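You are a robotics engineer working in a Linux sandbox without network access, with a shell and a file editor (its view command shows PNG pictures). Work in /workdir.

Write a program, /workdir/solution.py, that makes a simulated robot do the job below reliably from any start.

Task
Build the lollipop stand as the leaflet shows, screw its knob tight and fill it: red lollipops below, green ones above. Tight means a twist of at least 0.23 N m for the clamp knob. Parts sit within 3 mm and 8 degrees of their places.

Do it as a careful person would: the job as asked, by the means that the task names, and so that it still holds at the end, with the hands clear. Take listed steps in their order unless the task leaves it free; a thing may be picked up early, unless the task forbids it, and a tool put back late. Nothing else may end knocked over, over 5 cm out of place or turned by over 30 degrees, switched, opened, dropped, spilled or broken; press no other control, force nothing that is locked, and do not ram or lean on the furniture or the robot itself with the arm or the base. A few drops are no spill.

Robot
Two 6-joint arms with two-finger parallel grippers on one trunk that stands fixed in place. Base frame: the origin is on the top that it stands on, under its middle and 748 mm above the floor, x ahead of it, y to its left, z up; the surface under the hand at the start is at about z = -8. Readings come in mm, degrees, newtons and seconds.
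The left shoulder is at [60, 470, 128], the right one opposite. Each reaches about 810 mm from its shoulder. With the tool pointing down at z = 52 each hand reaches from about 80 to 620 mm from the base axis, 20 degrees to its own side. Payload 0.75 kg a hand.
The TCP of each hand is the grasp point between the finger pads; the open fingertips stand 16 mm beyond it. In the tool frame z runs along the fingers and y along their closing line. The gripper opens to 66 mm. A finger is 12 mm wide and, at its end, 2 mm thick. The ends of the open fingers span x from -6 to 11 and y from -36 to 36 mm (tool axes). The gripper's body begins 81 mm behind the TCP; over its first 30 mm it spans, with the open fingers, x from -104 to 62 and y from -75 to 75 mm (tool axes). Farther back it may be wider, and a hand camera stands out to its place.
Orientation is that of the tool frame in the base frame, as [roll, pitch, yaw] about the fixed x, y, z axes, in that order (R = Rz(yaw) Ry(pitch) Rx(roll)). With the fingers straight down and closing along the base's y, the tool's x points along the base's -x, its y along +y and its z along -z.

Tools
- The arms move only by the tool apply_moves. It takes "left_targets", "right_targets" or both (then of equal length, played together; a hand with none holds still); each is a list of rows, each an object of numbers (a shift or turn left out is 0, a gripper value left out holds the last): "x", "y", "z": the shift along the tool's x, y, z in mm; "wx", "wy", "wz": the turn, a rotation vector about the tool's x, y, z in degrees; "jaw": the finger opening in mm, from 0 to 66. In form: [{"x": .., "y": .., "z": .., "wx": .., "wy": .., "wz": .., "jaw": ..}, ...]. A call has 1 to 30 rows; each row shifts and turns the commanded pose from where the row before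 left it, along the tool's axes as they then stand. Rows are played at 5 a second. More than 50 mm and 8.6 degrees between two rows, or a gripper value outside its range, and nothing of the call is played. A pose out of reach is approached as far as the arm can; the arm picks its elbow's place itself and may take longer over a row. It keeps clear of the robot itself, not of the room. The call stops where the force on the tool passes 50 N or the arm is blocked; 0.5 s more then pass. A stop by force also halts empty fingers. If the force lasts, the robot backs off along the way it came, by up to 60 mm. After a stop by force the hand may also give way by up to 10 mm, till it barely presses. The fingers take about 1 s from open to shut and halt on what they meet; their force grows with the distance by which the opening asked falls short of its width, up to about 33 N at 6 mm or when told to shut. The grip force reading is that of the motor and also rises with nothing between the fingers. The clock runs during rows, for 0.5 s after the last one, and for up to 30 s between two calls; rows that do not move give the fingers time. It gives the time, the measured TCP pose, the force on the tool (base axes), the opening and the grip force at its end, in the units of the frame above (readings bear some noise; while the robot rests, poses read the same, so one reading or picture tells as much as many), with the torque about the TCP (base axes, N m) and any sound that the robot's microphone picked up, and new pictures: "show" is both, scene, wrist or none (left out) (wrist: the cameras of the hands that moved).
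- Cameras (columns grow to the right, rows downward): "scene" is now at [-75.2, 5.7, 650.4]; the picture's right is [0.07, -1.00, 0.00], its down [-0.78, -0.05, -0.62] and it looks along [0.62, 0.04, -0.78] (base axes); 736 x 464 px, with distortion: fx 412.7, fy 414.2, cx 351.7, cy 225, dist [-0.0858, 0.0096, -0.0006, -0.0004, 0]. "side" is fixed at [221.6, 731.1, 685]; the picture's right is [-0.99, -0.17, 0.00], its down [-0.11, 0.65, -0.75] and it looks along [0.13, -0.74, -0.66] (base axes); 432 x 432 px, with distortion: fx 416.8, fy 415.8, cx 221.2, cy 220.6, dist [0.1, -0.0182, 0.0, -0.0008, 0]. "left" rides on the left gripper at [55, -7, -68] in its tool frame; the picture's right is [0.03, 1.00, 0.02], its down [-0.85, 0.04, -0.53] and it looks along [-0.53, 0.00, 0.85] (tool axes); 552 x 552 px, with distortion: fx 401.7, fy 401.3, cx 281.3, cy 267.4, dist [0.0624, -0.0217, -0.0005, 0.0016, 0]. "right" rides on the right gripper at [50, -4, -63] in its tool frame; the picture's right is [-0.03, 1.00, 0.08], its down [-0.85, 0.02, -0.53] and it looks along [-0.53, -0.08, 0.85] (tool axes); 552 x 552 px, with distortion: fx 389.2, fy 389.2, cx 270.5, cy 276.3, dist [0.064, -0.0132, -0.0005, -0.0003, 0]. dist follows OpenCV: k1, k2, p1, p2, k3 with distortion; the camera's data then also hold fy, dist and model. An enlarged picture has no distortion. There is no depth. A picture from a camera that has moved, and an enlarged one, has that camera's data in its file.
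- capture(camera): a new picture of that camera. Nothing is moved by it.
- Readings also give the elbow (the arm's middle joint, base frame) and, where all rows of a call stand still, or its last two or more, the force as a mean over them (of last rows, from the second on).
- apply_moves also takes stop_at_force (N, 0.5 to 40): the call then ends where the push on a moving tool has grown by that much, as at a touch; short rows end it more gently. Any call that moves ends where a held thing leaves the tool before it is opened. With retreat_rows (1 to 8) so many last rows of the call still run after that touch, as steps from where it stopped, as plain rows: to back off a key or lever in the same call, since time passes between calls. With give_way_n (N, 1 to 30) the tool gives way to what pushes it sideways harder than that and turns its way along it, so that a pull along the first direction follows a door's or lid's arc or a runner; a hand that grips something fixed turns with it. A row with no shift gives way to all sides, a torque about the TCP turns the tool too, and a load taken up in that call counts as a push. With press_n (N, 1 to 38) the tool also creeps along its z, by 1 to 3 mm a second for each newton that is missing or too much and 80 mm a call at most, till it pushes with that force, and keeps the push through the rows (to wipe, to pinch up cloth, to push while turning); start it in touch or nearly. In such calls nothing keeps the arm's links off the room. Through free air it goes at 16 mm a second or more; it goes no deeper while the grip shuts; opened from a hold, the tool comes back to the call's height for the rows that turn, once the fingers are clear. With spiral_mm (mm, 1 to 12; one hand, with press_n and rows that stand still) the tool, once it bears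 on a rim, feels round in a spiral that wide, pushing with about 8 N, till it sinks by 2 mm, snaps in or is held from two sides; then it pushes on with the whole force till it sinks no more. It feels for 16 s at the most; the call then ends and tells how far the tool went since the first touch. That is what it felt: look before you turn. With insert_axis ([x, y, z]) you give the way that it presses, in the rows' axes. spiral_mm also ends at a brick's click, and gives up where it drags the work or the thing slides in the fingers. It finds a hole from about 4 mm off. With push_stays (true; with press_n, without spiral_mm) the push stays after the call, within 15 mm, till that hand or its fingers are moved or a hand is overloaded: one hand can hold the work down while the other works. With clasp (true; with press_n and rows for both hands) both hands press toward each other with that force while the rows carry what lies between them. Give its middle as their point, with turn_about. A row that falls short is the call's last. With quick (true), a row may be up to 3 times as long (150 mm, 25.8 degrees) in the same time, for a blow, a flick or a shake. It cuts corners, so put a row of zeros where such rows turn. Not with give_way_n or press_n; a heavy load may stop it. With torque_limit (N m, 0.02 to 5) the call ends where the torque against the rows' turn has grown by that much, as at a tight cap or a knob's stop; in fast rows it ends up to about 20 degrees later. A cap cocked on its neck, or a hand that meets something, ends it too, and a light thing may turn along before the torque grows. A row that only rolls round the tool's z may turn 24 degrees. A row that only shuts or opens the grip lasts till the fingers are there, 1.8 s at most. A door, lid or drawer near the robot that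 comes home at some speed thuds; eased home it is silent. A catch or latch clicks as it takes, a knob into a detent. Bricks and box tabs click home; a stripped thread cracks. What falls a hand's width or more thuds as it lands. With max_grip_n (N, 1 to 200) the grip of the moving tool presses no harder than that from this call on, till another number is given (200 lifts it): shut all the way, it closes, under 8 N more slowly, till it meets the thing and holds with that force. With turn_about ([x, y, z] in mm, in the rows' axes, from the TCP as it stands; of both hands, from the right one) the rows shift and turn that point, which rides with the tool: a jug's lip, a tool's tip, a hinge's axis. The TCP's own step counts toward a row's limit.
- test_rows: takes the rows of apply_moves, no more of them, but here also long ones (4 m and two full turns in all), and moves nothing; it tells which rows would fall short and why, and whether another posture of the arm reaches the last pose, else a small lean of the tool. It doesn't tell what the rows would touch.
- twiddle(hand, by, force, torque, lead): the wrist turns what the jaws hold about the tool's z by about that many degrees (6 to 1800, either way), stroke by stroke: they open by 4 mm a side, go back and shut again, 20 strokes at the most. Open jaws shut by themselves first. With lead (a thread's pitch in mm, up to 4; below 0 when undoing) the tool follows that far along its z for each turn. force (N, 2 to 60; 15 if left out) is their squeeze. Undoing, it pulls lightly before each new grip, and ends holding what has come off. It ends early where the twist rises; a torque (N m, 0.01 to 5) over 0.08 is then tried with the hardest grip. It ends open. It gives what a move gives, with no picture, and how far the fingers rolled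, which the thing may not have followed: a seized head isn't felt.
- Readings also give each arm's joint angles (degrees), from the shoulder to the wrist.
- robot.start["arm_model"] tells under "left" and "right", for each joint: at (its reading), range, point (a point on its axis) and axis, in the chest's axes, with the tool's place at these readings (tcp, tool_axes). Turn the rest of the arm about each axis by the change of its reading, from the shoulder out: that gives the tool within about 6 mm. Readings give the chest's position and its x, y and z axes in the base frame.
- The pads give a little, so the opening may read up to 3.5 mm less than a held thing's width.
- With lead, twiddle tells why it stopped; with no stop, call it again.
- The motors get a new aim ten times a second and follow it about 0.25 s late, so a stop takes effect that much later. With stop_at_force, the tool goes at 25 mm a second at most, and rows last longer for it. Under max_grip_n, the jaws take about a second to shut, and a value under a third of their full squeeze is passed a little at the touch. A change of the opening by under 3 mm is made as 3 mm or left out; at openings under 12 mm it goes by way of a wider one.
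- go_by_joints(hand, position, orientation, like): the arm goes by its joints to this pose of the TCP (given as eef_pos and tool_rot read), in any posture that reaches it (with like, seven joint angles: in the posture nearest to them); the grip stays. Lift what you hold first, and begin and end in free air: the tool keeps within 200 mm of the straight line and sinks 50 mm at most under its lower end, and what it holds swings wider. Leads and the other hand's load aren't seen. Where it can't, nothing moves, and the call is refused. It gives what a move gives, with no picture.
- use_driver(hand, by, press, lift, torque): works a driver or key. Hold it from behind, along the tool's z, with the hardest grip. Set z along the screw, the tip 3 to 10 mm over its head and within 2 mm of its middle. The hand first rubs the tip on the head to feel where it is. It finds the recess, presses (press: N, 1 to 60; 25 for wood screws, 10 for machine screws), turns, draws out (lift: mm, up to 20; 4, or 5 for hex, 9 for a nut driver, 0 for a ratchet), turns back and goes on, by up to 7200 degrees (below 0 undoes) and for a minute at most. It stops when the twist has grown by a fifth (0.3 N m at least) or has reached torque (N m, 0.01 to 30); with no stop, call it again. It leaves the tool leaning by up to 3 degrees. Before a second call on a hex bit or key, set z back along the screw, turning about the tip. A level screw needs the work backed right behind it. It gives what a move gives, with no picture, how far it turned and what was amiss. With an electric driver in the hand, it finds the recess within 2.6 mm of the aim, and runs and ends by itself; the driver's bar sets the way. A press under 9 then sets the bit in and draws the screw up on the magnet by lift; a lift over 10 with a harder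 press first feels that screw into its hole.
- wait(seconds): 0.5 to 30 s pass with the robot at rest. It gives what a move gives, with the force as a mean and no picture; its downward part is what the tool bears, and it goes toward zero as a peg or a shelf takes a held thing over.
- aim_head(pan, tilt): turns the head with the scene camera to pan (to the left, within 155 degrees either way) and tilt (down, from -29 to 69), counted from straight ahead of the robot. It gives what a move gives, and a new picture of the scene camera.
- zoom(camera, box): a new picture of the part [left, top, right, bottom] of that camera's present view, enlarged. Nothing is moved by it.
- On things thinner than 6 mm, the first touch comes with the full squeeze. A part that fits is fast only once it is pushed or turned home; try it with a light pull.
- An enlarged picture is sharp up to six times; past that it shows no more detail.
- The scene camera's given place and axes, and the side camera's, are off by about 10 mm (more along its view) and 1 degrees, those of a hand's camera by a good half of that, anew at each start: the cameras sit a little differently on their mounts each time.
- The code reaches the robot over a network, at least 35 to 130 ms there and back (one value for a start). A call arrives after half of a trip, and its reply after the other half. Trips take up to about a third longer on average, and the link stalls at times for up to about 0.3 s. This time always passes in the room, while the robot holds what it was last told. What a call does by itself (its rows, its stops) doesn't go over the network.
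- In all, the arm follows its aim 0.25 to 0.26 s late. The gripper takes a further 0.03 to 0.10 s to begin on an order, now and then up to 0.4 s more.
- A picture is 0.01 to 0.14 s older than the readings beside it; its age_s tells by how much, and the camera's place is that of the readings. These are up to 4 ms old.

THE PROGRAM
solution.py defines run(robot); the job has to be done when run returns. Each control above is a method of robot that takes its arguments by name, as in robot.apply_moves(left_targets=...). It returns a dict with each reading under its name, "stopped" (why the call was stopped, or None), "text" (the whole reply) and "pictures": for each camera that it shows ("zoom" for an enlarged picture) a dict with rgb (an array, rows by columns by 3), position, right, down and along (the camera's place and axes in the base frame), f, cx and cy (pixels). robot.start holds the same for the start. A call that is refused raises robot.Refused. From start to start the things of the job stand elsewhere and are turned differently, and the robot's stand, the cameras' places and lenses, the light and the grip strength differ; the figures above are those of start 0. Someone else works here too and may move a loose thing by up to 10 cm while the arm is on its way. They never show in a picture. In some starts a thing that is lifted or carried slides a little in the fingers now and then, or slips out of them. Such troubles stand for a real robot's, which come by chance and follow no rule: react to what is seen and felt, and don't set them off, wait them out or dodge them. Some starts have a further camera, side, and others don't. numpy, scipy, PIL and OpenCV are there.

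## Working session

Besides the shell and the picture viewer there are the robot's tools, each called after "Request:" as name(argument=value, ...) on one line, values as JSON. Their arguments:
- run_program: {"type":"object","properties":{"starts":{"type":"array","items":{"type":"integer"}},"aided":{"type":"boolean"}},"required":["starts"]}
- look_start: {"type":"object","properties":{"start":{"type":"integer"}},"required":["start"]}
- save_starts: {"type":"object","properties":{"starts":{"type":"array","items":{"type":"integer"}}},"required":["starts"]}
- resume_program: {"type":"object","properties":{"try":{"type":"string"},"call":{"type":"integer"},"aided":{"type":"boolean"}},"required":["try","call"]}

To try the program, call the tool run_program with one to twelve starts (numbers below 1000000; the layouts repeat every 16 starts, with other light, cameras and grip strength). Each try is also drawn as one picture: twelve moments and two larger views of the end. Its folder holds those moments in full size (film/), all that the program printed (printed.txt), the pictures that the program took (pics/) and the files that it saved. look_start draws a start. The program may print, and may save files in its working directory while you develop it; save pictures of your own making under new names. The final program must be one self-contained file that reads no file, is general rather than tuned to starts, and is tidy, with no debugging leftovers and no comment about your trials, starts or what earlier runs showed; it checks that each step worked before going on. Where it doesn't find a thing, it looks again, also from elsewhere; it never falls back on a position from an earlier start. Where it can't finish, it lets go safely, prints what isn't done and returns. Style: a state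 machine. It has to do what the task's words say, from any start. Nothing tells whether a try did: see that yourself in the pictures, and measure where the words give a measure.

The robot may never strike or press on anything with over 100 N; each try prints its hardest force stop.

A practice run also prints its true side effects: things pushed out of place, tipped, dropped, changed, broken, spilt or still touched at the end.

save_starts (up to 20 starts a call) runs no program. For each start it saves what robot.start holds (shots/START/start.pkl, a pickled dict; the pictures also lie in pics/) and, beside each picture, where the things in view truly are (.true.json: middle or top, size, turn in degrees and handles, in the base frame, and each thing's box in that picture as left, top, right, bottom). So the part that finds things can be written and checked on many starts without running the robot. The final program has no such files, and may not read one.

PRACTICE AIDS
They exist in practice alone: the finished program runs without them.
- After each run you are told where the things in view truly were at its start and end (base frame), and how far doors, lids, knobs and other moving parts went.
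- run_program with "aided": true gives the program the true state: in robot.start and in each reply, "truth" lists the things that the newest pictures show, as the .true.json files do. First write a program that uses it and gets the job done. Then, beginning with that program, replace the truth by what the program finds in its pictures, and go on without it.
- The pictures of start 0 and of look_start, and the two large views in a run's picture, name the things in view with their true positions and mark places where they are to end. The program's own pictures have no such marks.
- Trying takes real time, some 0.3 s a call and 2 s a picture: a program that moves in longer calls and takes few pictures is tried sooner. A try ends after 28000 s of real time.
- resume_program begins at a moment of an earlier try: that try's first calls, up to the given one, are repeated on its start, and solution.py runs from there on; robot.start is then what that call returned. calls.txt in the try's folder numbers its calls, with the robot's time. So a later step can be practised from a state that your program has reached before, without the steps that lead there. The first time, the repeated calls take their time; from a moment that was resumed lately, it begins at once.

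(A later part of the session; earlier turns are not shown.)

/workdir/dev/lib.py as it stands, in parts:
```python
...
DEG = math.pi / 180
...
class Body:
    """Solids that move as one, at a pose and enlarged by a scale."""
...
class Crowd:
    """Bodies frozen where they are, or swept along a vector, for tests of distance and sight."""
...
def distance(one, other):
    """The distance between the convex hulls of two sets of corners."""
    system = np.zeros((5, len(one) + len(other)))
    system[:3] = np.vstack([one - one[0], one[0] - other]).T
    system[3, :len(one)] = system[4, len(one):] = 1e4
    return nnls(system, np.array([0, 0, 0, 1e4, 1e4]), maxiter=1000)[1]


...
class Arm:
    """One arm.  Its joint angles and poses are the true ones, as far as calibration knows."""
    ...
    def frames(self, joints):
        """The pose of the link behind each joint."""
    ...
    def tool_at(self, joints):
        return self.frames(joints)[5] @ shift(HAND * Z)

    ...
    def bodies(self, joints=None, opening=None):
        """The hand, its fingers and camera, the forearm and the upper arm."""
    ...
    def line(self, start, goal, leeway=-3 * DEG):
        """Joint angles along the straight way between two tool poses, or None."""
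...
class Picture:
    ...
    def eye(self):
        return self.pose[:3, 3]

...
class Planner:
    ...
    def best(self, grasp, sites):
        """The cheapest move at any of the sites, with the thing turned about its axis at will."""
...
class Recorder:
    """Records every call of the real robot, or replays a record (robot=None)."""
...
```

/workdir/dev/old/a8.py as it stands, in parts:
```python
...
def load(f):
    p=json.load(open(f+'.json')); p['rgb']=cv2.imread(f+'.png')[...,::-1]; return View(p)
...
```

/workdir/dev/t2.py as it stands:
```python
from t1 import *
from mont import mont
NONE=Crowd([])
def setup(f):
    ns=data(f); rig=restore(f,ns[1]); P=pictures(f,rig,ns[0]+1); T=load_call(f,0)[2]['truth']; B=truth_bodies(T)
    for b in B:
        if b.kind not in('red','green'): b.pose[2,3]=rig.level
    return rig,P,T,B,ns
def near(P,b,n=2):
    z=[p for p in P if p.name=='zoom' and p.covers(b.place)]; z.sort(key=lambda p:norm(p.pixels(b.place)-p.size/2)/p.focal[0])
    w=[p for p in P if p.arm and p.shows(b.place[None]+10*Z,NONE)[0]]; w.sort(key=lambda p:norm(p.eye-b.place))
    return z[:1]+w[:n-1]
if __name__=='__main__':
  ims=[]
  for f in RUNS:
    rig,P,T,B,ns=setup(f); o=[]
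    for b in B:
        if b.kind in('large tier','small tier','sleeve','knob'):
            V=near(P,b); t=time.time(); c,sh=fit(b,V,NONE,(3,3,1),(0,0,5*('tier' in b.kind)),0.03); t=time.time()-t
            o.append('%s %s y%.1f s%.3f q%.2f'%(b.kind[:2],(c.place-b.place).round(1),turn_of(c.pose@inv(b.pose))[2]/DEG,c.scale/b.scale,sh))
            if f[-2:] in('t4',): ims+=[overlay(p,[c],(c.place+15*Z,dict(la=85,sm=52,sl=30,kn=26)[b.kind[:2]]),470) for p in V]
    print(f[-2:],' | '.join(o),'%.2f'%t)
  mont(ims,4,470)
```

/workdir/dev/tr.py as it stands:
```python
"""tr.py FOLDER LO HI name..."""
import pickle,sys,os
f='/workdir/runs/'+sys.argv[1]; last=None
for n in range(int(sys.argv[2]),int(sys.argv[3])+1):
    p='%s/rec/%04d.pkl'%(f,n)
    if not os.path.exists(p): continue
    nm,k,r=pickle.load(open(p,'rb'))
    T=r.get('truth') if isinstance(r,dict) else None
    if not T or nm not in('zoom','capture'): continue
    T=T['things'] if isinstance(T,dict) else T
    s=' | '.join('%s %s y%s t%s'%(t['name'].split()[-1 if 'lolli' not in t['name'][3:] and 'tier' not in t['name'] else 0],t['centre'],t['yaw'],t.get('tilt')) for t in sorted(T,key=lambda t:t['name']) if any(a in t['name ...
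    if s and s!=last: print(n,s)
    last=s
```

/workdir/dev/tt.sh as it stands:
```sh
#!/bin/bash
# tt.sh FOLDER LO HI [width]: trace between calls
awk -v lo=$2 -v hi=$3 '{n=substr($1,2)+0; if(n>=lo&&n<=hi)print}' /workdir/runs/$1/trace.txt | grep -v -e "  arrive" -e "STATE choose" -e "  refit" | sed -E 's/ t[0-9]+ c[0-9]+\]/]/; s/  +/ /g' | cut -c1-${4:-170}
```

```bash
cd /workdir/dev; cat > t21.py <<'E'
import sys,lib,pickle,re
from lib import *
R=lib.Recorder(None,'/workdir/runs/018_start0',0)
arms={s:Arm(R,s) for s in('left','right')}
D=[d for s in (0,1) for d in pickle.load(open('/workdir/runs/019_start%d/limits.pkl'%s,'rb'))]
print(Counter((re.findall(r'\(row \d+: ([^;]*);',d[3]) or [d[3][:40]])[0] for d in D))
def raw(A,B):
    A,B=Crowd(A),Crowd(B); best=(1e9,)
    for i,a in enumerate(A.corners):
        for j,b in enumerate(B.corners):
            d=distance(a,b)
            if d<best[0]: best=(round(d,1),A.pieces[i][0].kind[-6:]+str(A.pieces[i][0].solids.index(A.pieces[i][1])),B.pieces[j][0].kind[-6:]+str(B.pieces[j][0].solids.index(B.pieces[j][1])))
    return best
pole=Body('room',np.eye(4)); pole.solids=pole.solids[:3]
G={};OK={}
for side,path,k,text,oj in D:
    a=arms[side]; o=arms['left' if side=='right' else 'right']
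    why=(re.findall(r'\(row \d+: ([^;]*);',text) or [''])[0]
    if k and 'meet' not in why: continue
    if not k and 'every' not in text: continue
    q=path[k-2] if k else path[-1]
    B=a.bodies(q,66)
    body=min(raw(B[:5],[Body('mount',a.shoulder),Body('mount',o.shoulder),pole]),raw(B[:4],[B[5]]))
    oth=raw(B,o.bodies(oj,66))
    if k:
        r=oth if 'other' in why else body
        G.setdefault(('other' in why,r[2],r[1]),[]).append(r[0])
    else:
        for f,r in((False,body),(True,oth)):
            if r[0]<60: OK.setdefault((f,r[2],r[1]),[]).append(r[0])
for k in sorted(set(G)|set(OK)): print(k,len(G.get(k,[])),np.percentile(G.get(k,[-1]),[0,25,50,75,90,100]).round(),'ok',len(OK.get(k,[])),np.sort(OK.get(k,[]))[:4])
E
OMP_NUM_THREADS=1 python t21.py
```

```text
Counter({'every row is in reach': 524, "the arm would meet the robot's body": 96, 'the arm would meet the other arm': 73, "the arm can't take that pose from this posture": 5, 'joint 5 at its end (1 is at the shoulder)': 2})
(False, 'er arm0', 'camera0') 0 [-1. -1. -1. -1. -1. -1.] ok 4 [ 0.   0.   0.  18.2]
(False, 'er arm0', 'finger0') 3 [ 5. 11. 17. 17. 17. 17.] ok 26 [0. 0. 0. 0.]
(False, 'er arm0', 'finger1') 1 [16. 16. 16. 16. 16. 16.] ok 1 [3.6]
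(False, 'er arm0', 'hand0') 1 [0. 0. 0. 0. 0. 0.] ok 6 [ 0.  0.  0. 12.]
(False, 'er arm0', 'hand2') 5 [ 0.  0.  0.  0. 11. 18.] ok 12 [0. 0. 0. 0.]
(False, 'er arm1', 'hand0') 1 [165. 165. 165. 165. 165. 165.] ok 0 []
(False, 'er arm1', 'hand2') 1 [125. 125. 125. 125. 125. 125.] ok 0 []
(False, 'mount0', 'camera0') 0 [-1. -1. -1. -1. -1. -1.] ok 3 [17.9 40.3 52.3]
(False, 'mount0', 'finger0') 2 [ 3.  5.  6.  8.  9. 10.] ok 6 [ 0.  11.4 12.8 23.9]
(False, 'mount0', 'hand0') 0 [-1. -1. -1. -1. -1. -1.] ok 1 [57.8]
(False, 'mount0', 'hand2') 3 [ 0.  3.  5. 18. 26. 31.] ok 2 [ 0. 21.]
(False, 'mount0', 'orearm0') 2 [153. 158. 162. 166. 169. 171.] ok 0 []
(False, 'mount1', 'camera0') 3 [ 0.  8. 16. 18. 19. 20.] ok 13 [0.  0.  0.  4.9]
(False, 'mount1', 'finger0') 18 [ 0.  0.  2. 10. 20. 38.] ok 39 [0. 0. 0. 0.]
(False, 'mount1', 'finger1') 4 [ 0.  1.  9. 17. 19. 20.] ok 3 [ 0.   5.6 27.6]
(False, 'mount1', 'hand0') 3 [0. 0. 0. 0. 0. 0.] ok 17 [0.  0.  1.2 1.6]
(False, 'mount1', 'hand1') 0 [-1. -1. -1. -1. -1. -1.] ok 5 [11.1 14.7 49.6 51.8]
(False, 'mount1', 'hand2') 7 [ 0.  0.  0.  6. 12. 17.] ok 15 [0.  0.  2.5 3.2]
(False, 'room1', 'camera0') 1 [0. 0. 0. 0. 0. 0.] ok 5 [0.  0.  3.1 9.3]
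(False, 'room1', 'finger0') 13 [ 0.  0.  0.  0.  0. 26.] ok 8 [0. 0. 0. 0.]
(False, 'room1', 'finger1') 3 [0. 0. 0. 0. 0. 0.] ok 1 [0.]
(False, 'room1', 'hand0') 8 [0. 0. 0. 0. 0. 0.] ok 9 [0. 0. 0. 0.]
(False, 'room1', 'hand1') 10 [ 0.  0.  0.  0.  4. 37.] ok 11 [0. 0. 0. 0.]
(False, 'room1', 'hand2') 2 [0. 0. 0. 0. 0. 0.] ok 2 [ 0.  39.5]
(False, 'room1', 'orearm0') 4 [  0.   0.  72. 146. 150. 152.] ok 7 [0. 0. 0. 0.]
(False, 'room1', 'orearm1') 0 [-1. -1. -1. -1. -1. -1.] ok 1 [52.3]
(False, 'room2', 'finger0') 0 [-1. -1. -1. -1. -1. -1.] ok 2 [ 0.  19.8]
(False, 'room2', 'finger1') 1 [0. 0. 0. 0. 0. 0.] ok 0 []
(False, 'room2', 'hand0') 0 [-1. -1. -1. -1. -1. -1.] ok 2 [43.6 49.1]
(False, 'room2', 'hand1') 0 [-1. -1. -1. -1. -1. -1.] ok 1 [58.8]
(False, 'room2', 'hand2') 0 [-1. -1. -1. -1. -1. -1.] ok 3 [14.6 47.4 56.5]
(False, 'room2', 'orearm1') 0 [-1. -1. -1. -1. -1. -1.] ok 1 [51.5]
(True, 'camera0', 'camera0') 0 [-1. -1. -1. -1. -1. -1.] ok 1 [9.1]
(True, 'camera0', 'finger0') 0 [-1. -1. -1. -1. -1. -1.] ok 6 [0.  0.  0.  0.7]
(True, 'camera0', 'finger1') 2 [0. 0. 0. 0. 0. 0.] ok 2 [0. 0.]
(True, 'camera0', 'hand0') 0 [-1. -1. -1. -1. -1. -1.] ok 2 [0. 0.]
(True, 'finger0', 'camera0') 0 [-1. -1. -1. -1. -1. -1.] ok 1 [0.]
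(True, 'finger0', 'finger0') 1 [0. 0. 0. 0. 0. 0.] ok 2 [0.  1.1]
(True, 'finger0', 'finger1') 2 [0. 0. 0. 0. 0. 0.] ok 3 [0. 0. 0.]
(True, 'finger0', 'hand0') 6 [0. 0. 0. 0. 0. 0.] ok 3 [0.  0.  1.7]
(True, 'finger0', 'hand1') 14 [0. 0. 0. 0. 0. 0.] ok 7 [0. 0. 0. 0.]
(True, 'finger0', 'hand2') 0 [-1. -1. -1. -1. -1. -1.] ok 4 [0.  0.  0.  0.1]
(True, 'finger0', 'orearm1') 1 [0. 0. 0. 0. 0. 0.] ok 1 [0.]
(True, 'finger1', 'finger0') 2 [0. 0. 0. 0. 0. 0.] ok 6 [0. 0. 0. 0.]
(True, 'finger1', 'finger1') 2 [0. 0. 0. 0. 0. 0.] ok 3 [0. 0. 0.]
(True, 'finger1', 'hand0') 3 [0. 0. 0. 0. 0. 0.] ok 5 [0.  0.1 0.4 3.2]
(True, 'finger1', 'hand1') 5 [0. 0. 0. 0. 0. 0.] ok 1 [0.]
(True, 'finger1', 'hand2') 0 [-1. -1. -1. -1. -1. -1.] ok 1 [0.]
(True, 'hand0', 'camera0') 0 [-1. -1. -1. -1. -1. -1.] ok 1 [0.]
(True, 'hand0', 'finger0') 4 [0. 0. 0. 0. 0. 0.] ok 11 [0. 0. 0. 0.]
(True, 'hand0', 'finger1') 4 [0. 0. 0. 0. 0. 0.] ok 1 [0.]
(True, 'hand0', 'hand0') 3 [0. 0. 0. 0. 0. 0.] ok 3 [ 0.   0.9 10.3]
(True, 'hand0', 'hand1') 4 [0. 0. 1. 2. 4. 6.] ok 6 [0. 0. 0. 0.]
(True, 'hand0', 'hand2') 0 [-1. -1. -1. -1. -1. -1.] ok 4 [ 0.   0.   4.9 10.6]
(True, 'hand0', 'orearm1') 0 [-1. -1. -1. -1. -1. -1.] ok 1 [8.1]
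(True, 'hand1', 'finger0') 6 [0. 0. 0. 0. 0. 0.] ok 6 [0. 0. 0. 0.]
(True, 'hand1', 'finger1') 2 [0. 0. 0. 0. 0. 0.] ok 1 [0.]
(True, 'hand1', 'hand0') 2 [0. 1. 1. 2. 2. 2.] ok 0 []
(True, 'hand1', 'hand2') 1 [0. 0. 0. 0. 0. 0.] ok 1 [0.]
(True, 'hand2', 'finger0') 5 [0. 0. 0. 0. 0. 0.] ok 6 [0. 0. 0. 0.]
(True, 'hand2', 'finger1') 1 [0. 0. 0. 0. 0. 0.] ok 2 [0. 0.]
(True, 'hand2', 'hand0') 0 [-1. -1. -1. -1. -1. -1.] ok 4 [0. 0. 0. 2.]
(True, 'hand2', 'hand2') 2 [ 0.  5. 10. 16. 19. 21.] ok 2 [0. 0.]
(True, 'orearm0', 'finger0') 0 [-1. -1. -1. -1. -1. -1.] ok 1 [0.]
(True, 'orearm1', 'finger1') 1 [6. 6. 6. 6. 6. 6.] ok 0 []
```

```bash
cd /workdir/dev; cat > t22.py <<'E'
import sys,lib,pickle,re
from lib import *
R=lib.Recorder(None,'/workdir/runs/018_start0',0)
arms={s:Arm(R,s) for s in('left','right')}
D=[d for s in (0,1) for d in pickle.load(open('/workdir/runs/019_start%d/limits.pkl'%s,'rb'))]
rows=[]
for side,path,k,text,oj in D:
    a=arms[side]
    why=(re.findall(r'\(row \d+: ([^;]*);',text) or [''])[0]
    if k and 'body' not in why: continue
    if not k and 'every' not in text: continue
    q=path[k-2] if k else path[-1]
    F=a.frames(q); S=a.shoulder[:3,3]; E=F[2][:3,3]; W=F[4][:3,3]; T=a.tool_at(q)[:3,3]
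    d=lambda A,B: distance(np.array(A),np.array(B))
    H=[W,W+(T-W)*0.6]
    f=[d(H,[S,S-128*Z]),d([T,H[1]],[S,S-128*Z]),d(H,[S,E]),d([T,H[1]],[S,E]),d([W,T],[0*Z,[-100,0,600]]),d([W,E],[0*Z,[-100,0,600]])]
    rows.append((bool(k),f,q/DEG,T,side))
fails=[r for r in rows if r[0]]
fails.sort(key=lambda r:r[1][0])
for r in fails[::2]: print(np.round(r[1]),r[2].round(),r[3].round(),r[4][0])
E
OMP_NUM_THREADS=1 python t22.py
```

```text
[100.  84. 100.  84. 483. 262.] [  50.  -81.  154.    6.   82. -111.] [ 98. 547. 142.] l
[110. 111. 110. 111. 529. 419.] [-17. -48. 162. -44.  90.  84.] [  51. -613.  121.] r
[118. 103. 118. 103. 470. 424.] [ -15.  -50.  152.   17.   83. -152.] [ 159. -437.  115.] r
[120. 113. 105.  99. 463. 482.] [-102.  -12.  153.  -37.  116. -121.] [ -48. -464.  178.] r
[123.  58. 119.  58. 395. 395.] [-53. -31. 145.  -4. 101.  51.] [ 83. 417. 132.] l
[124. 123. 119. 118. 506. 518.] [  71.   -5.  155.  -43.  104. -161.] [195. 459. 143.] l
[126. 126. 126. 126. 535. 459.] [  6. -32. 158.  35.  73.  96.] [137. 588.  75.] l
[129. 118. 129. 118. 529. 375.] [ 39. -40. 151. -16.  78. -75.] [175. 495.  99.] l
[132. 127. 119. 115. 464. 345.] [  33.  -88.  153.   42.  113. -107.] [-39. 552. 169.] l
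[133. 138. 133. 138. 505. 444.] [  10.  -63.  161.  -17.   47. -137.] [236. 456. 116.] l
[135. 116. 131. 116. 567. 430.] [-17. -37. 148. -31. 100.  84.] [  81. -582.  152.] r
[139. 141. 136. 139. 458. 458.] [-61. -72. 159.  55.  93.  98.] [217. 525. 178.] l
[139. 139. 139. 139. 336. 372.] [-70. -34. 156. -41.  77.  28.] [-27. 336. 101.] l
[142. 142. 142. 142. 316. 383.] [  99.  -49.  157.   11.   54. -130.] [   3. -316.   90.] r
[147. 134. 147. 135. 367. 460.] [  29.  -26.  148.   25.   82. -127.] [ 109. -346.   99.] r
[148.  98. 134.  92. 545. 578.] [-81.   7. 142. -23. 113.  66.] [   0. -546.  142.] r
[150. 149. 148. 148. 425. 549.] [  29.    5.  154.  -49.   93. -121.] [193. 372. 103.] l
[151. 137. 151. 138. 377. 433.] [  40.  -35.  147.   15.   76. -131.] [ 126. -350.  103.] r
[152. 153. 139. 140. 422. 422.] [-41. -23. 155.  57. 110.  53.] [194. 560. 197.] l
[155. 172. 153. 172. 578. 375.] [  54.  -35.  160.  -63.   62. -111.] [276. 501. 113.] l
[165. 141. 158. 141. 574. 553.] [-80.   2. 143.  34. 100. -44.] [ 182. -540.  115.] r
[172. 111. 169. 124. 554. 535.] [ 20.   4. 137.   7.  92. -91.] [153. 530.  72.] l
[178. 108. 172. 122. 248. 248.] [ 75.  13. 135.  -7.  98. -89.] [ 109. -374.   70.] r
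[184. 113. 174. 120. 315. 315.] [ 61.   9. 133.  -1. 101. 120.] [ 119. -374.   86.] r
[204. 206. 197. 204. 361. 505.] [ -3.   1. 148. -61.  80. -92.] [203. 291.  89.] l
[272. 203. 228. 185. 477. 583.] [  40.  -89.  113.   10.  113. -139.] [   8. -473.  324.] r
[310. 392. 263. 360.  68. 193.] [-110.    3.  130.  113.   48.   92.] [ 39.  17. 173.] l
[325. 402. 271. 368.  48. 232.] [ 78.   3. 126. 106.  44. -64.] [ 19. -10. 173.] r
[333. 316. 295. 300. 439. 632.] [-59. -90. 111. -24.  80.  57.] [-14. 437. 433.] l
[364. 470. 288. 397.  85. 147.] [-98.   4. 117. 142.  38.  73.] [ 58. -57. 269.] l
[389. 480. 295. 410.  64. 152.] [ -89.    9.  111. -114.   20.   74.] [  9. -72. 190.] l
[424. 394. 287. 289.  47.  47.] [-97.  27.  83.  44. 107.  48.] [146.  87. 157.] l
[458. 488. 300. 386.  63.  63.] [  97.   21.   93.  -47.   51. -136.] [113.  50. 118.] r
[466. 466. 300. 324.  62. 110.] [115.  12.  87. -69.  89. 141.] [ 54. -22. 291.] r
[475. 553. 300. 389.  44.  44.] [ -95.   36.   88.   98.   49. -105.] [ 153. -136.  115.] l
[487. 540. 300. 392.  36.  38.] [-101.   20.   84.   61.   46.  144.] [  73. -111.  216.] l
[493. 553. 300. 386.  31.  41.] [104.  18.  82. -78.  52.  77.] [ 72. 111. 294.] r
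[499. 499. 290. 293. 100. 236.] [ 45. -88.  73. -83. 105. 134.] [-41.  94. 446.] l
[514. 522. 300. 361.  42.  37.] [ 98.  34.  75. -44.  69. -38.] [116.  69.  93.] r
[527. 625. 300. 389.  67.  47.] [-95.  47.  70. 127.  49. 113.] [ 120. -223.  169.] l
[530. 530. 299. 314.  61. 199.] [-78.  41.  64. -71.  94.  80.] [-17. -59. 180.] l
[541. 529. 277. 278.  73. 131.] [-58. -78.  44.  77. 112.  15.] [ 13. -59. 458.] r
[559. 577. 299. 316.  47. 179.] [-54. -76.  56. 105.  93.  10.] [-35. -14. 512.] r
[570. 579. 300. 354.  82.  48.] [-97.  42.  50.  15.  73. -38.] [  33. -128.  109.] l
[573. 573. 272. 272.  39. 101.] [-70. -68.  40. 149. 115. 138.] [-22.  25. 416.] r
[578. 621. 300. 364.  32.  75.] [-112.   19.   46.   68.   67.   39.] [ 20. -83. 490.] l
[580. 664. 300. 402.  83.  46.] [-98.  43.  44.  47.  37.  23.] [  49. -248.  244.] l
[589. 629. 300. 344.  57. 181.] [-54. -63.  37. 103.  79. -47.] [-38. -13. 605.] r
```

```bash
cd /workdir; ls shots | tr '\n' ' '; ls shots/0 shots/0/pics; cat dev/t13.py dev/t14.py | head -90; cat runs/018_start2/printed.txt | sort | uniq -c; ls runs/018_start2/film
```

```text
0 1 11 12 13 14 15 16 17 2 26 3 32 4 5 6 7 8 9 shots/0:
pics
start.pkl

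shots/0/pics:
000_left.json
000_left.png
000_left.true.json
000_right.json
000_right.png
000_right.true.json
000_scene.json
000_scene.png
000_scene.true.json
000_side.json
000_side.png
000_side.true.json
# offline surveys -> pickles
from t2 import *
for f in RUNS:
    rig,P,T,B,ns=setup(f); PA=pictures(f,rig,1); S=[p for p in P if p.name=='capture' and not p.arm][0]
    Zs=[p for p in PA if p.name=='zoom']
    def close(place,r,arm=None):
        pts=place+.7*r*np.array([X,-X,Y,-Y]); z=[p for p in Zs if p.covers(pts).all()]
        return max(z,key=lambda p:p.focal[0]) if z else S
    rig.picture=lambda arm=None:S; rig.close_up=close
    s=Survey(rig); s.find_leaflet([p for p in PA if p.arm]); s.update()
    pickle.dump([(b.kind,b.pose,b.scale) for b in rig.things],open(f+'/things.pkl','wb'))
    print(f,len(rig.things),Zs[0].size,Zs[-1].size)
from t1 import *
import sys
for f in RUNS[int(sys.argv[1])::int(sys.argv[2])]:
    ns=data(f); rig=restore(f,ns[1]); rig.room=[rig.table,Body('room',np.eye(4))]+[Body('mount',a.shoulder) for a in rig.arms]
    rig.things=[Body(*x) for x in pickle.load(open(f+'/things.pkl','rb'))]
    stand=[b for b in rig.things if b.kind=='foot']; o=[]; t0=time.time()
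    for kind in ['large tier','sleeve','small tier','knob']+4*['red']+4*['green']:
        th=[b for b in rig.things if b.kind==kind and b not in stand][0]; s=kind[:2]+':'; t=time.time()
        for k in range(4):
            try: take,leave=Planner(rig,th,free_seats(kind,stand)).plan()
            except TypeError as e:
                s+='FAIL(%s %s %s)'%(str(e)[:9],th.place.round(),th.axis); th.pose=seated(free_seats(kind,stand)[0]); break
            th.pose=leave.site.pose; s+='%s%.1f/%.1f'%(take.grasp.arm.side[0].upper(),take.cost,leave.cost)+'s'*int(take.grasp.width<9)+('~' if len(take.site.way)>1 else '')
            if leave.site.seat: break
        stand.append(th); o.append(s+'(%.0f)'%(time.time()-t))
    print(f[-2:],*o,'%.0f'%(time.time()-t0),flush=True)
      1 Could not clear the hands: no free way for the right arm
      1 Not done: red, red, green, green, green, green
     13 Setback in look: no free way for the right arm
      2 Setback in search: no free way for the right arm
      1 The knob is tight with a twist of 0.46 N m.
00_0s.png
01_44s.png
02_99s.png
03_169s.png
04_272s.png
05_408s.png
06_578s.png
07_686s.png
08_815s.png
09_1062s.png
10_1183s.png
11_1317s.png
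```

Request:
save_starts(starts=[100,101,102,103,104,105,106,107,108,109,110,111,112,113,114,115,116,117,118,119])

```text
shots/100: start.pkl, pics/000_scene.true.json, pics/000_right.true.json, pics/000_left.true.json, pics/000_side.true.json
shots/101: start.pkl, pics/000_scene.true.json, pics/000_right.true.json, pics/000_left.true.json, pics/000_side.true.json
start 102: the simulator could not run this start; take another
shots/103: start.pkl, pics/000_scene.true.json, pics/000_right.true.json, pics/000_left.true.json, pics/000_side.true.json
shots/104: start.pkl, pics/000_scene.true.json, pics/000_right.true.json, pics/000_left.true.json, pics/000_side.true.json
shots/105: start.pkl, pics/000_scene.true.json, pics/000_right.true.json, pics/000_left.true.json, pics/000_side.true.json
start 106: the simulator could not run this start; take another
start 107: the simulator could not run this start; take another
shots/108: start.pkl, pics/000_scene.true.json, pics/000_right.true.json, pics/000_left.true.json, pics/000_side.true.json
shots/109: start.pkl, pics/000_scene.true.json, pics/000_right.true.json, pics/000_left.true.json, pics/000_side.true.json
shots/110: start.pkl, pics/000_scene.true.json, pics/000_right.true.json, pics/000_left.true.json, pics/000_side.true.json
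shots/111: start.pkl, pics/000_scene.true.json, pics/000_right.true.json, pics/000_left.true.json, pics/000_side.true.json
shots/112: start.pkl, pics/000_scene.true.json, pics/000_right.true.json, pics/000_left.true.json, pics/000_side.true.json
shots/113: start.pkl, pics/000_scene.true.json, pics/000_right.true.json, pics/000_left.true.json, pics/000_side.true.json
shots/114: start.pkl, pics/000_scene.true.json, pics/000_right.true.json, pics/000_left.true.json, pics/000_side.true.json
shots/115: start.pkl, pics/000_scene.true.json, pics/000_right.true.json, pics/000_left.true.json, pics/000_side.true.json
shots/116: start.pkl, pics/000_scene.true.json, pics/000_right.true.json, pics/000_left.true.json, pics/000_side.true.json
shots/117: start.pkl, pics/000_scene.true.json, pics/000_right.true.json, pics/000_left.true.json, pics/000_side.true.json
shots/118: start.pkl, pics/000_scene.true.json, pics/000_right.true.json, pics/000_left.true.json, pics/000_side.true.json
shots/119: start.pkl, pics/000_scene.true.json, pics/000_right.true.json, pics/000_left.true.json, pics/000_side.true.json
```

Request:
save_starts(starts=[120,121,122,123,124,125,126,127,128,129,130,131,132,133,134,135,136,137,138,139])

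```text
shots/120: start.pkl, pics/000_scene.true.json, pics/000_right.true.json, pics/000_left.true.json, pics/000_side.true.json
shots/121: start.pkl, pics/000_scene.true.json, pics/000_right.true.json, pics/000_left.true.json, pics/000_side.true.json
shots/122: start.pkl, pics/000_scene.true.json, pics/000_right.true.json, pics/000_left.true.json, pics/000_side.true.json
start 123: the simulator could not run this start; take another
shots/124: start.pkl, pics/000_scene.true.json, pics/000_right.true.json, pics/000_left.true.json, pics/000_side.true.json
shots/125: start.pkl, pics/000_scene.true.json, pics/000_right.true.json, pics/000_left.true.json, pics/000_side.true.json
shots/126: start.pkl, pics/000_scene.true.json, pics/000_right.true.json, pics/000_left.true.json, pics/000_side.true.json
shots/127: start.pkl, pics/000_scene.true.json, pics/000_right.true.json, pics/000_left.true.json, pics/000_side.true.json
shots/128: start.pkl, pics/000_scene.true.json, pics/000_right.true.json, pics/000_left.true.json, pics/000_side.true.json
shots/129: start.pkl, pics/000_scene.true.json, pics/000_right.true.json, pics/000_left.true.json, pics/000_side.true.json
shots/130: start.pkl, pics/000_scene.true.json, pics/000_right.true.json, pics/000_left.true.json, pics/000_side.true.json
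shots/131: start.pkl, pics/000_scene.true.json, pics/000_right.true.json, pics/000_left.true.json, pics/000_side.true.json
shots/132: start.pkl, pics/000_scene.true.json, pics/000_right.true.json, pics/000_left.true.json, pics/000_side.true.json
shots/133: start.pkl, pics/000_scene.true.json, pics/000_right.true.json, pics/000_left.true.json, pics/000_side.true.json
shots/134: start.pkl, pics/000_scene.true.json, pics/000_right.true.json, pics/000_left.true.json, pics/000_side.true.json
start 135: the simulator could not run this start; take another
shots/136: start.pkl, pics/000_scene.true.json, pics/000_right.true.json, pics/000_left.true.json, pics/000_side.true.json
shots/137: start.pkl, pics/000_scene.true.json, pics/000_right.true.json, pics/000_left.true.json, pics/000_side.true.json
shots/138: start.pkl, pics/000_scene.true.json, pics/000_right.true.json, pics/000_left.true.json, pics/000_side.true.json
shots/139: start.pkl, pics/000_scene.true.json, pics/000_right.true.json, pics/000_left.true.json, pics/000_side.true.json
```

```bash
cd /workdir/dev; cat > t23.py <<'E'
import json,glob,os,numpy as np,cv2,math
S=sorted(int(s) for s in os.listdir('/workdir/shots'))
def things(s):
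    T={}
    for f in glob.glob('/workdir/shots/%d/pics/*.true.json'%s):
        J=json.load(open(f)); J=J['things'] if isinstance(J,dict) else J
        for t in J: T[(t['name'],tuple(t['centre']))]=t
    return list(T.values())
if __name__=='__main__':
    ims=[]
    for s in S:
        T=things(s); im=np.full((150,240,3),235,np.uint8); k=0.17
        P=lambda x,y:(int((120-y*k)*8),int((135-x*k)*8))
        for y in(-470,470): cv2.rectangle(im,P(168,y+115),P(-100,y-115),(90,90,90),-1,shift=3)
        n=0
        for t in sorted(T,key=lambda t:'d lollipop' in t['name'] or 'n lollipop' in t['name']):
            c=t['centre']; a=math.radians(t['yaw']); u=np.array([math.cos(a),math.sin(a)]); v=np.array([-u[1],u[0]]); nm=t['name']
            if nm in('red lollipop','green lollipop'):
                n+=1; h=np.array(c[:2])+u*29*math.sin(math.radians(t['tilt'])); e=np.array(c[:2])-u*41*math.sin(math.radians(t['tilt']))
                cv2.line(im,P(*h),P(*e),(0,0,0) if 78<t['tilt']<84 else (255,0,255),1,cv2.LINE_AA,3); cv2.circle(im,P(*h),20,(0,0,255) if nm[0]=='r' else (0,150,0),-1,cv2.LINE_AA,3)
            elif nm in('leaflet','lollipop holder'):
                pts=[P(*(np.array(c[:2])+i*u*t['size'][0]/2+j*v*t['size'][1]/2)) for i,j in((1,1),(1,-1),(-1,-1),(-1,1))]
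                cv2.fillConvexPoly(im,np.array(pts),(255,255,255) if nm=='leaflet' else (120,170,210) if t['tilt']<5 else (60,110,160),cv2.LINE_AA,3)
            else:
                col={'large tier':(0,220,240),'small tier':(230,150,50),'spacer sleeve':(170,170,170),'clamp knob':(0,0,0)}.get(nm,(150,150,255))
                cv2.circle(im,P(*c[:2]),int(t['size'][0]*k*4),col,-1,cv2.LINE_AA,3)
                if t['tilt']>3: print(s,nm,c,'tilt',t['tilt'])
        cv2.putText(im,'%d n%d/%d'%(s,n,len(T)),(2,11),0,0.4,(0,0,0),1); im[-1]=0; im[:,-1]=0
        ims.append(im)
    while len(ims)%7: ims.append(0*ims[0])
    cv2.imwrite('m.png',np.vstack([np.hstack(ims[i:i+7]) for i in range(0,len(ims),7)]))
E
python t23.py
```

```text
(no output)
```

View /workdir/dev/m.png

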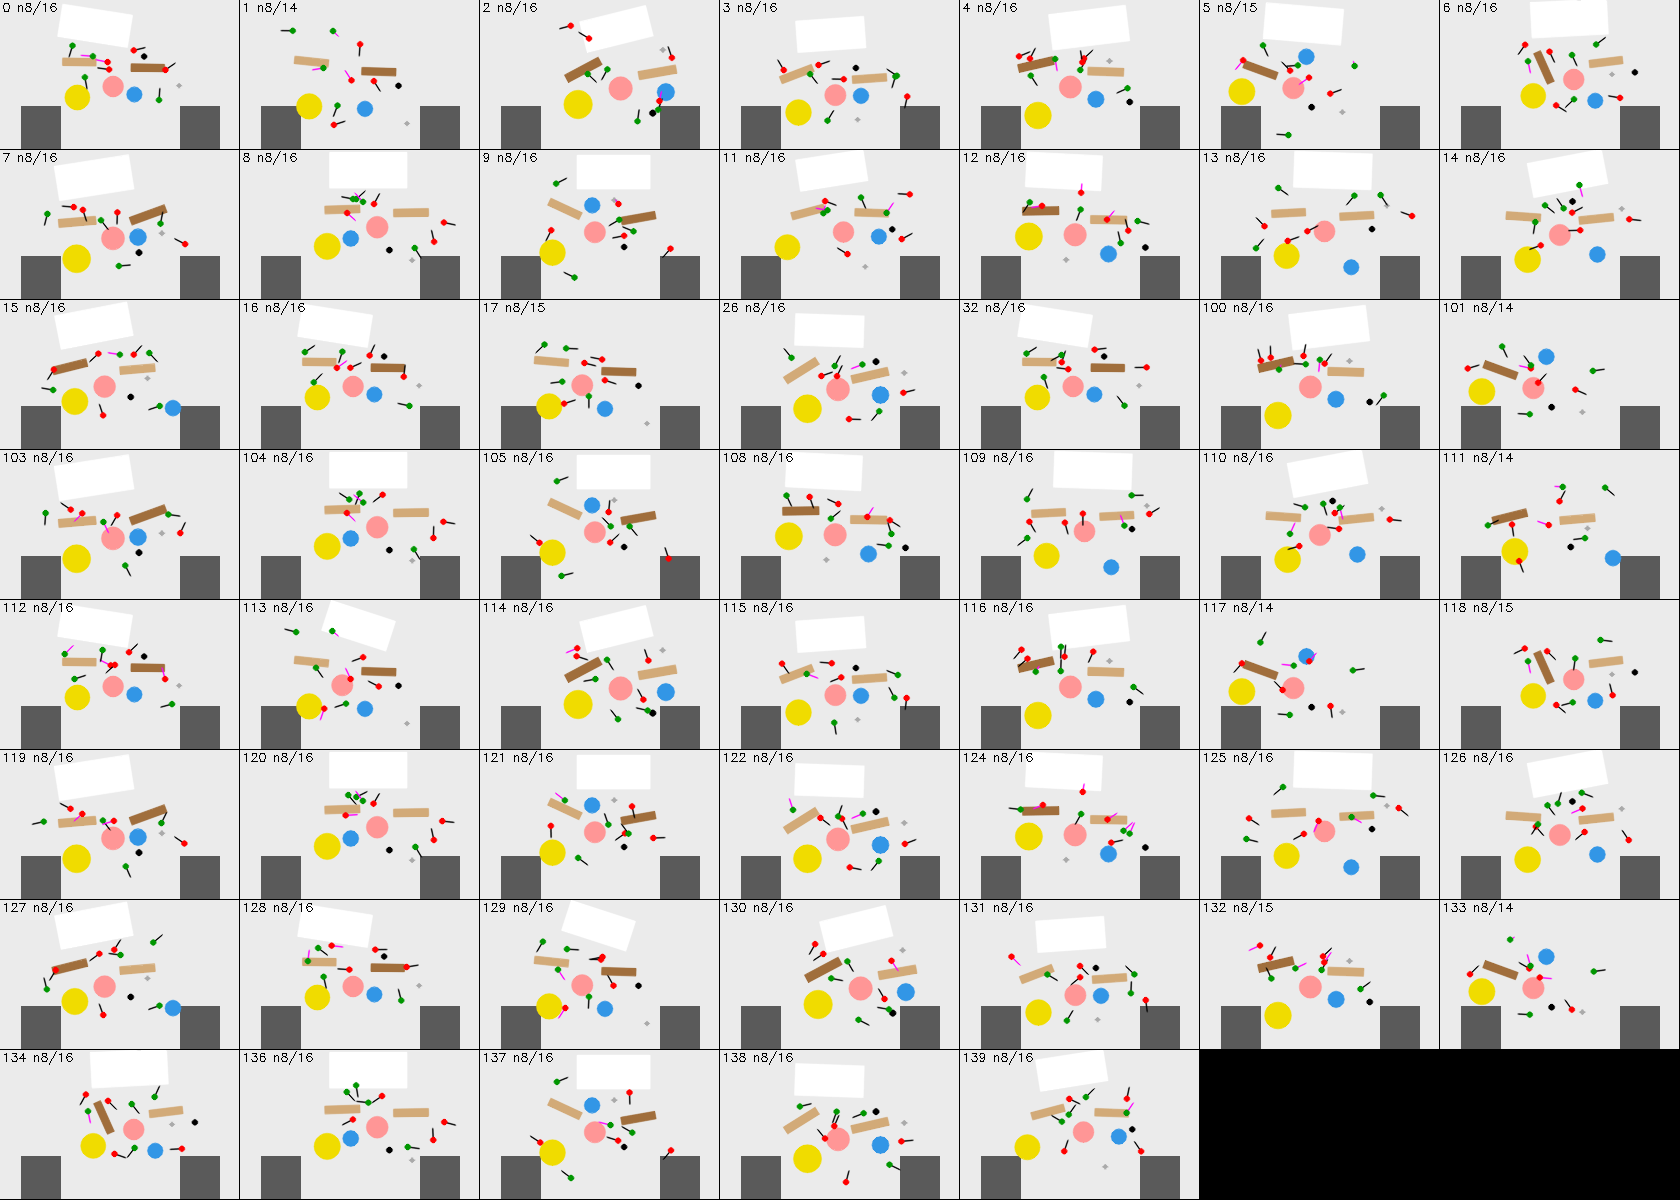

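```bash
cd /workdir/dev; ./tt.sh 018_start11 318 470 165 | grep -v -e "] view" -e "] stand" -e eased -e opened; python tr.py 018_start11 318 470 knob "small" | cut -c1-130
```

```text
[320] STATE inspect
[323] inspect knob [ 324.68 -309.62 -7.1 ] [-0.11 -0.04 0. ] [0. 0. 1.] 0.00 0.06 0.78
[323] plan knob takes 7 direct 0.38 tried 0 ('right', (0.0), array([ 325., -310., -7.]), array([ 0., 0., -1.])) ('right', (0.38), array([312., -23., 121.]), array([-
[323] STATE pick
[326] pre-grasp [-0.5 -0.03 0. ] 0.78
[331] grip 27.80 28.54 33.30
[332] STATE aim
[335] SETBACK no free way for the left arm
[335] STATE recover
[335] STATE look
[339] find knob [ -39.29 -342.5 7.07] [-1. -0.03 0. ] 0.96 0.27
[340] find knob [421.4 75.76 18.82] [-0. -0. -1.] 0.96 0.32
[341] find knob [ 461.68 -121.44 7.08] [-0.02 -1. 0. ] 0.96 0.27
[342] find knob [259.35 -74.43 7.08] [ 1. -0.03 0. ] 0.96 0.15
[342] STATE replan
[342] STATE aim
[352] measured [ 0.36 -0.36 0.61] [ 0. 0. -0.] 3 0.61
[352] STATE insert
[362] glance [ 0.37 -0.24 -0.09] [-0. 0.03 -0. ] 0.58 off [-0.69 -0.72 18.26]
[372] glance [-0.32 0.11 0.22] [-0.02 -0.05 0. ] 0.61 off [ 0.07 -0.23 15.72]
[373] down 9.46 [-0.27 -0.03 3.45] [ 0.36 -0.25 0.02] [6.1, 11.8, 1.9] 27.80
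[374] down 4.27 [0.13 0.66 3.18] [ 0.36 -0.25 0.02] [3.0, 7.5, 11.0] 27.80
[384] measured [ 0.13 -0.02 0.01] [-0. -0. 0.] 4 0.48
[384] seated [0.34 0.76 7.46] [-0. -0.01 1. ]
[384] STATE release
[386] STATE verify
[391] measured [-0.53 -0.52 0.1 ] [-0. 0. 0.] 3 0.53
[391] mounted knob [-0.18 0.25 7.56] [-0. -0.01 1. ]
[391] STATE look
[395] STATE screw
[410] stroke 0.07 [-1.15 -0.53 -4.21] [-1.8, -2.8, 14.7]
[413] STATE screw
[430] stroke 0.04 [-1.1 -2.41 -6.61] [-4.9, -9.0, 11.2]
[433] STATE screw
[450] seat stopped in row 17 (right hand): the torque grew by the amount asked; the commanded pose is now the measured one 65.41 -0.04 [(0.07068063708409876), (0.036
[450] STATE tighten
[452] twist 0.17 65.51 [313.21 -22.7 138.53] 28.30 [-1.4, -3.2, 25.6]
[453] twist 0.24 67.11 [314. -23.16 138.53] 28.30 [-2.5, -3.7, 24.5]
[454] twist 0.24 69.11 [314.13 -22.92 138.42] 28.30 [-1.5, -2.4, 24.3]
[455] twist 0.24 71.11 [314.92 -23.38 138.42] 28.30 [-2.5, -4.5, 22.5]
[456] twist 0.23 73.01 [315.37 -23.29 138.83] 28.30 [-1.9, -3.4, 27.1]
[457] twist 0.25 75.21 [315.67 -23.47 138.83] 28.30 [-3.2, -7.6, 24.2]
[458] twist 0.25 77.01 [316.41 -23.99 138.7 ] 28.30 [-8.4, -16.9, 17.2]
[459] twist 0.23 79.01 [317.19 -24.45 138.7 ] 28.10 [-10.4, -19.6, 22.0]
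[460] twist 0.26 80.51 [317.19 -24.45 138.7 ] 28.10 [-7.9, -15.4, 23.9]
[461] twist 0.33 82.41 [317.19 -24.45 138.7 ] 28.10 [-7.7, -17.3, 23.5]
[462] twist 0.32 84.51 [317.97 -24.92 138.69] 28.10 [-7.1, -15.0, 25.1]
[463] twist 0.39 86.31 [317.8 -25.22 138.67] 28.10 [-10.2, -21.1, 22.1]
[464] twist 0.43 88.11 [318.73 -25.41 138.17] 28.10 [-3.8, -10.5, 28.0]
[467] STATE look
319 knob [330.0, -305.0, 6.0] y-108.0 t0 | small [314.0, -19.0, 108.0] y125.0 t0
334 knob [305.0, -21.0, 173.0] y63.0 t0 | small [314.0, -19.0, 108.0] y125.0 t0
337 knob [305.0, -470.0, 359.0] y-106.0 t15 | small [314.0, -19.0, 108.0] y125.0 t0
344 knob [307.0, -22.0, 172.0] y-117.0 t0 | small [314.0, -19.0, 108.0] y125.0 t0
361 knob [313.0, -20.0, 152.0] y-117.0 t0 | small [314.0, -19.0, 108.0] y125.0 t0
371 knob [314.0, -19.0, 150.0] y-117.0 t0 | small [314.0, -19.0, 108.0] y125.0 t0
375 knob [314.0, -18.0, 142.0] y-117.0 t0 | small [314.0, -18.0, 108.0] y125.0 t0
419 knob [314.0, -18.0, 141.0] y-57.0 t0 | small [314.0, -18.0, 108.0] y125.0 t0
439 knob [314.0, -18.0, 140.0] y6.0 t0 | small [314.0, -18.0, 108.0] y125.0 t0
```

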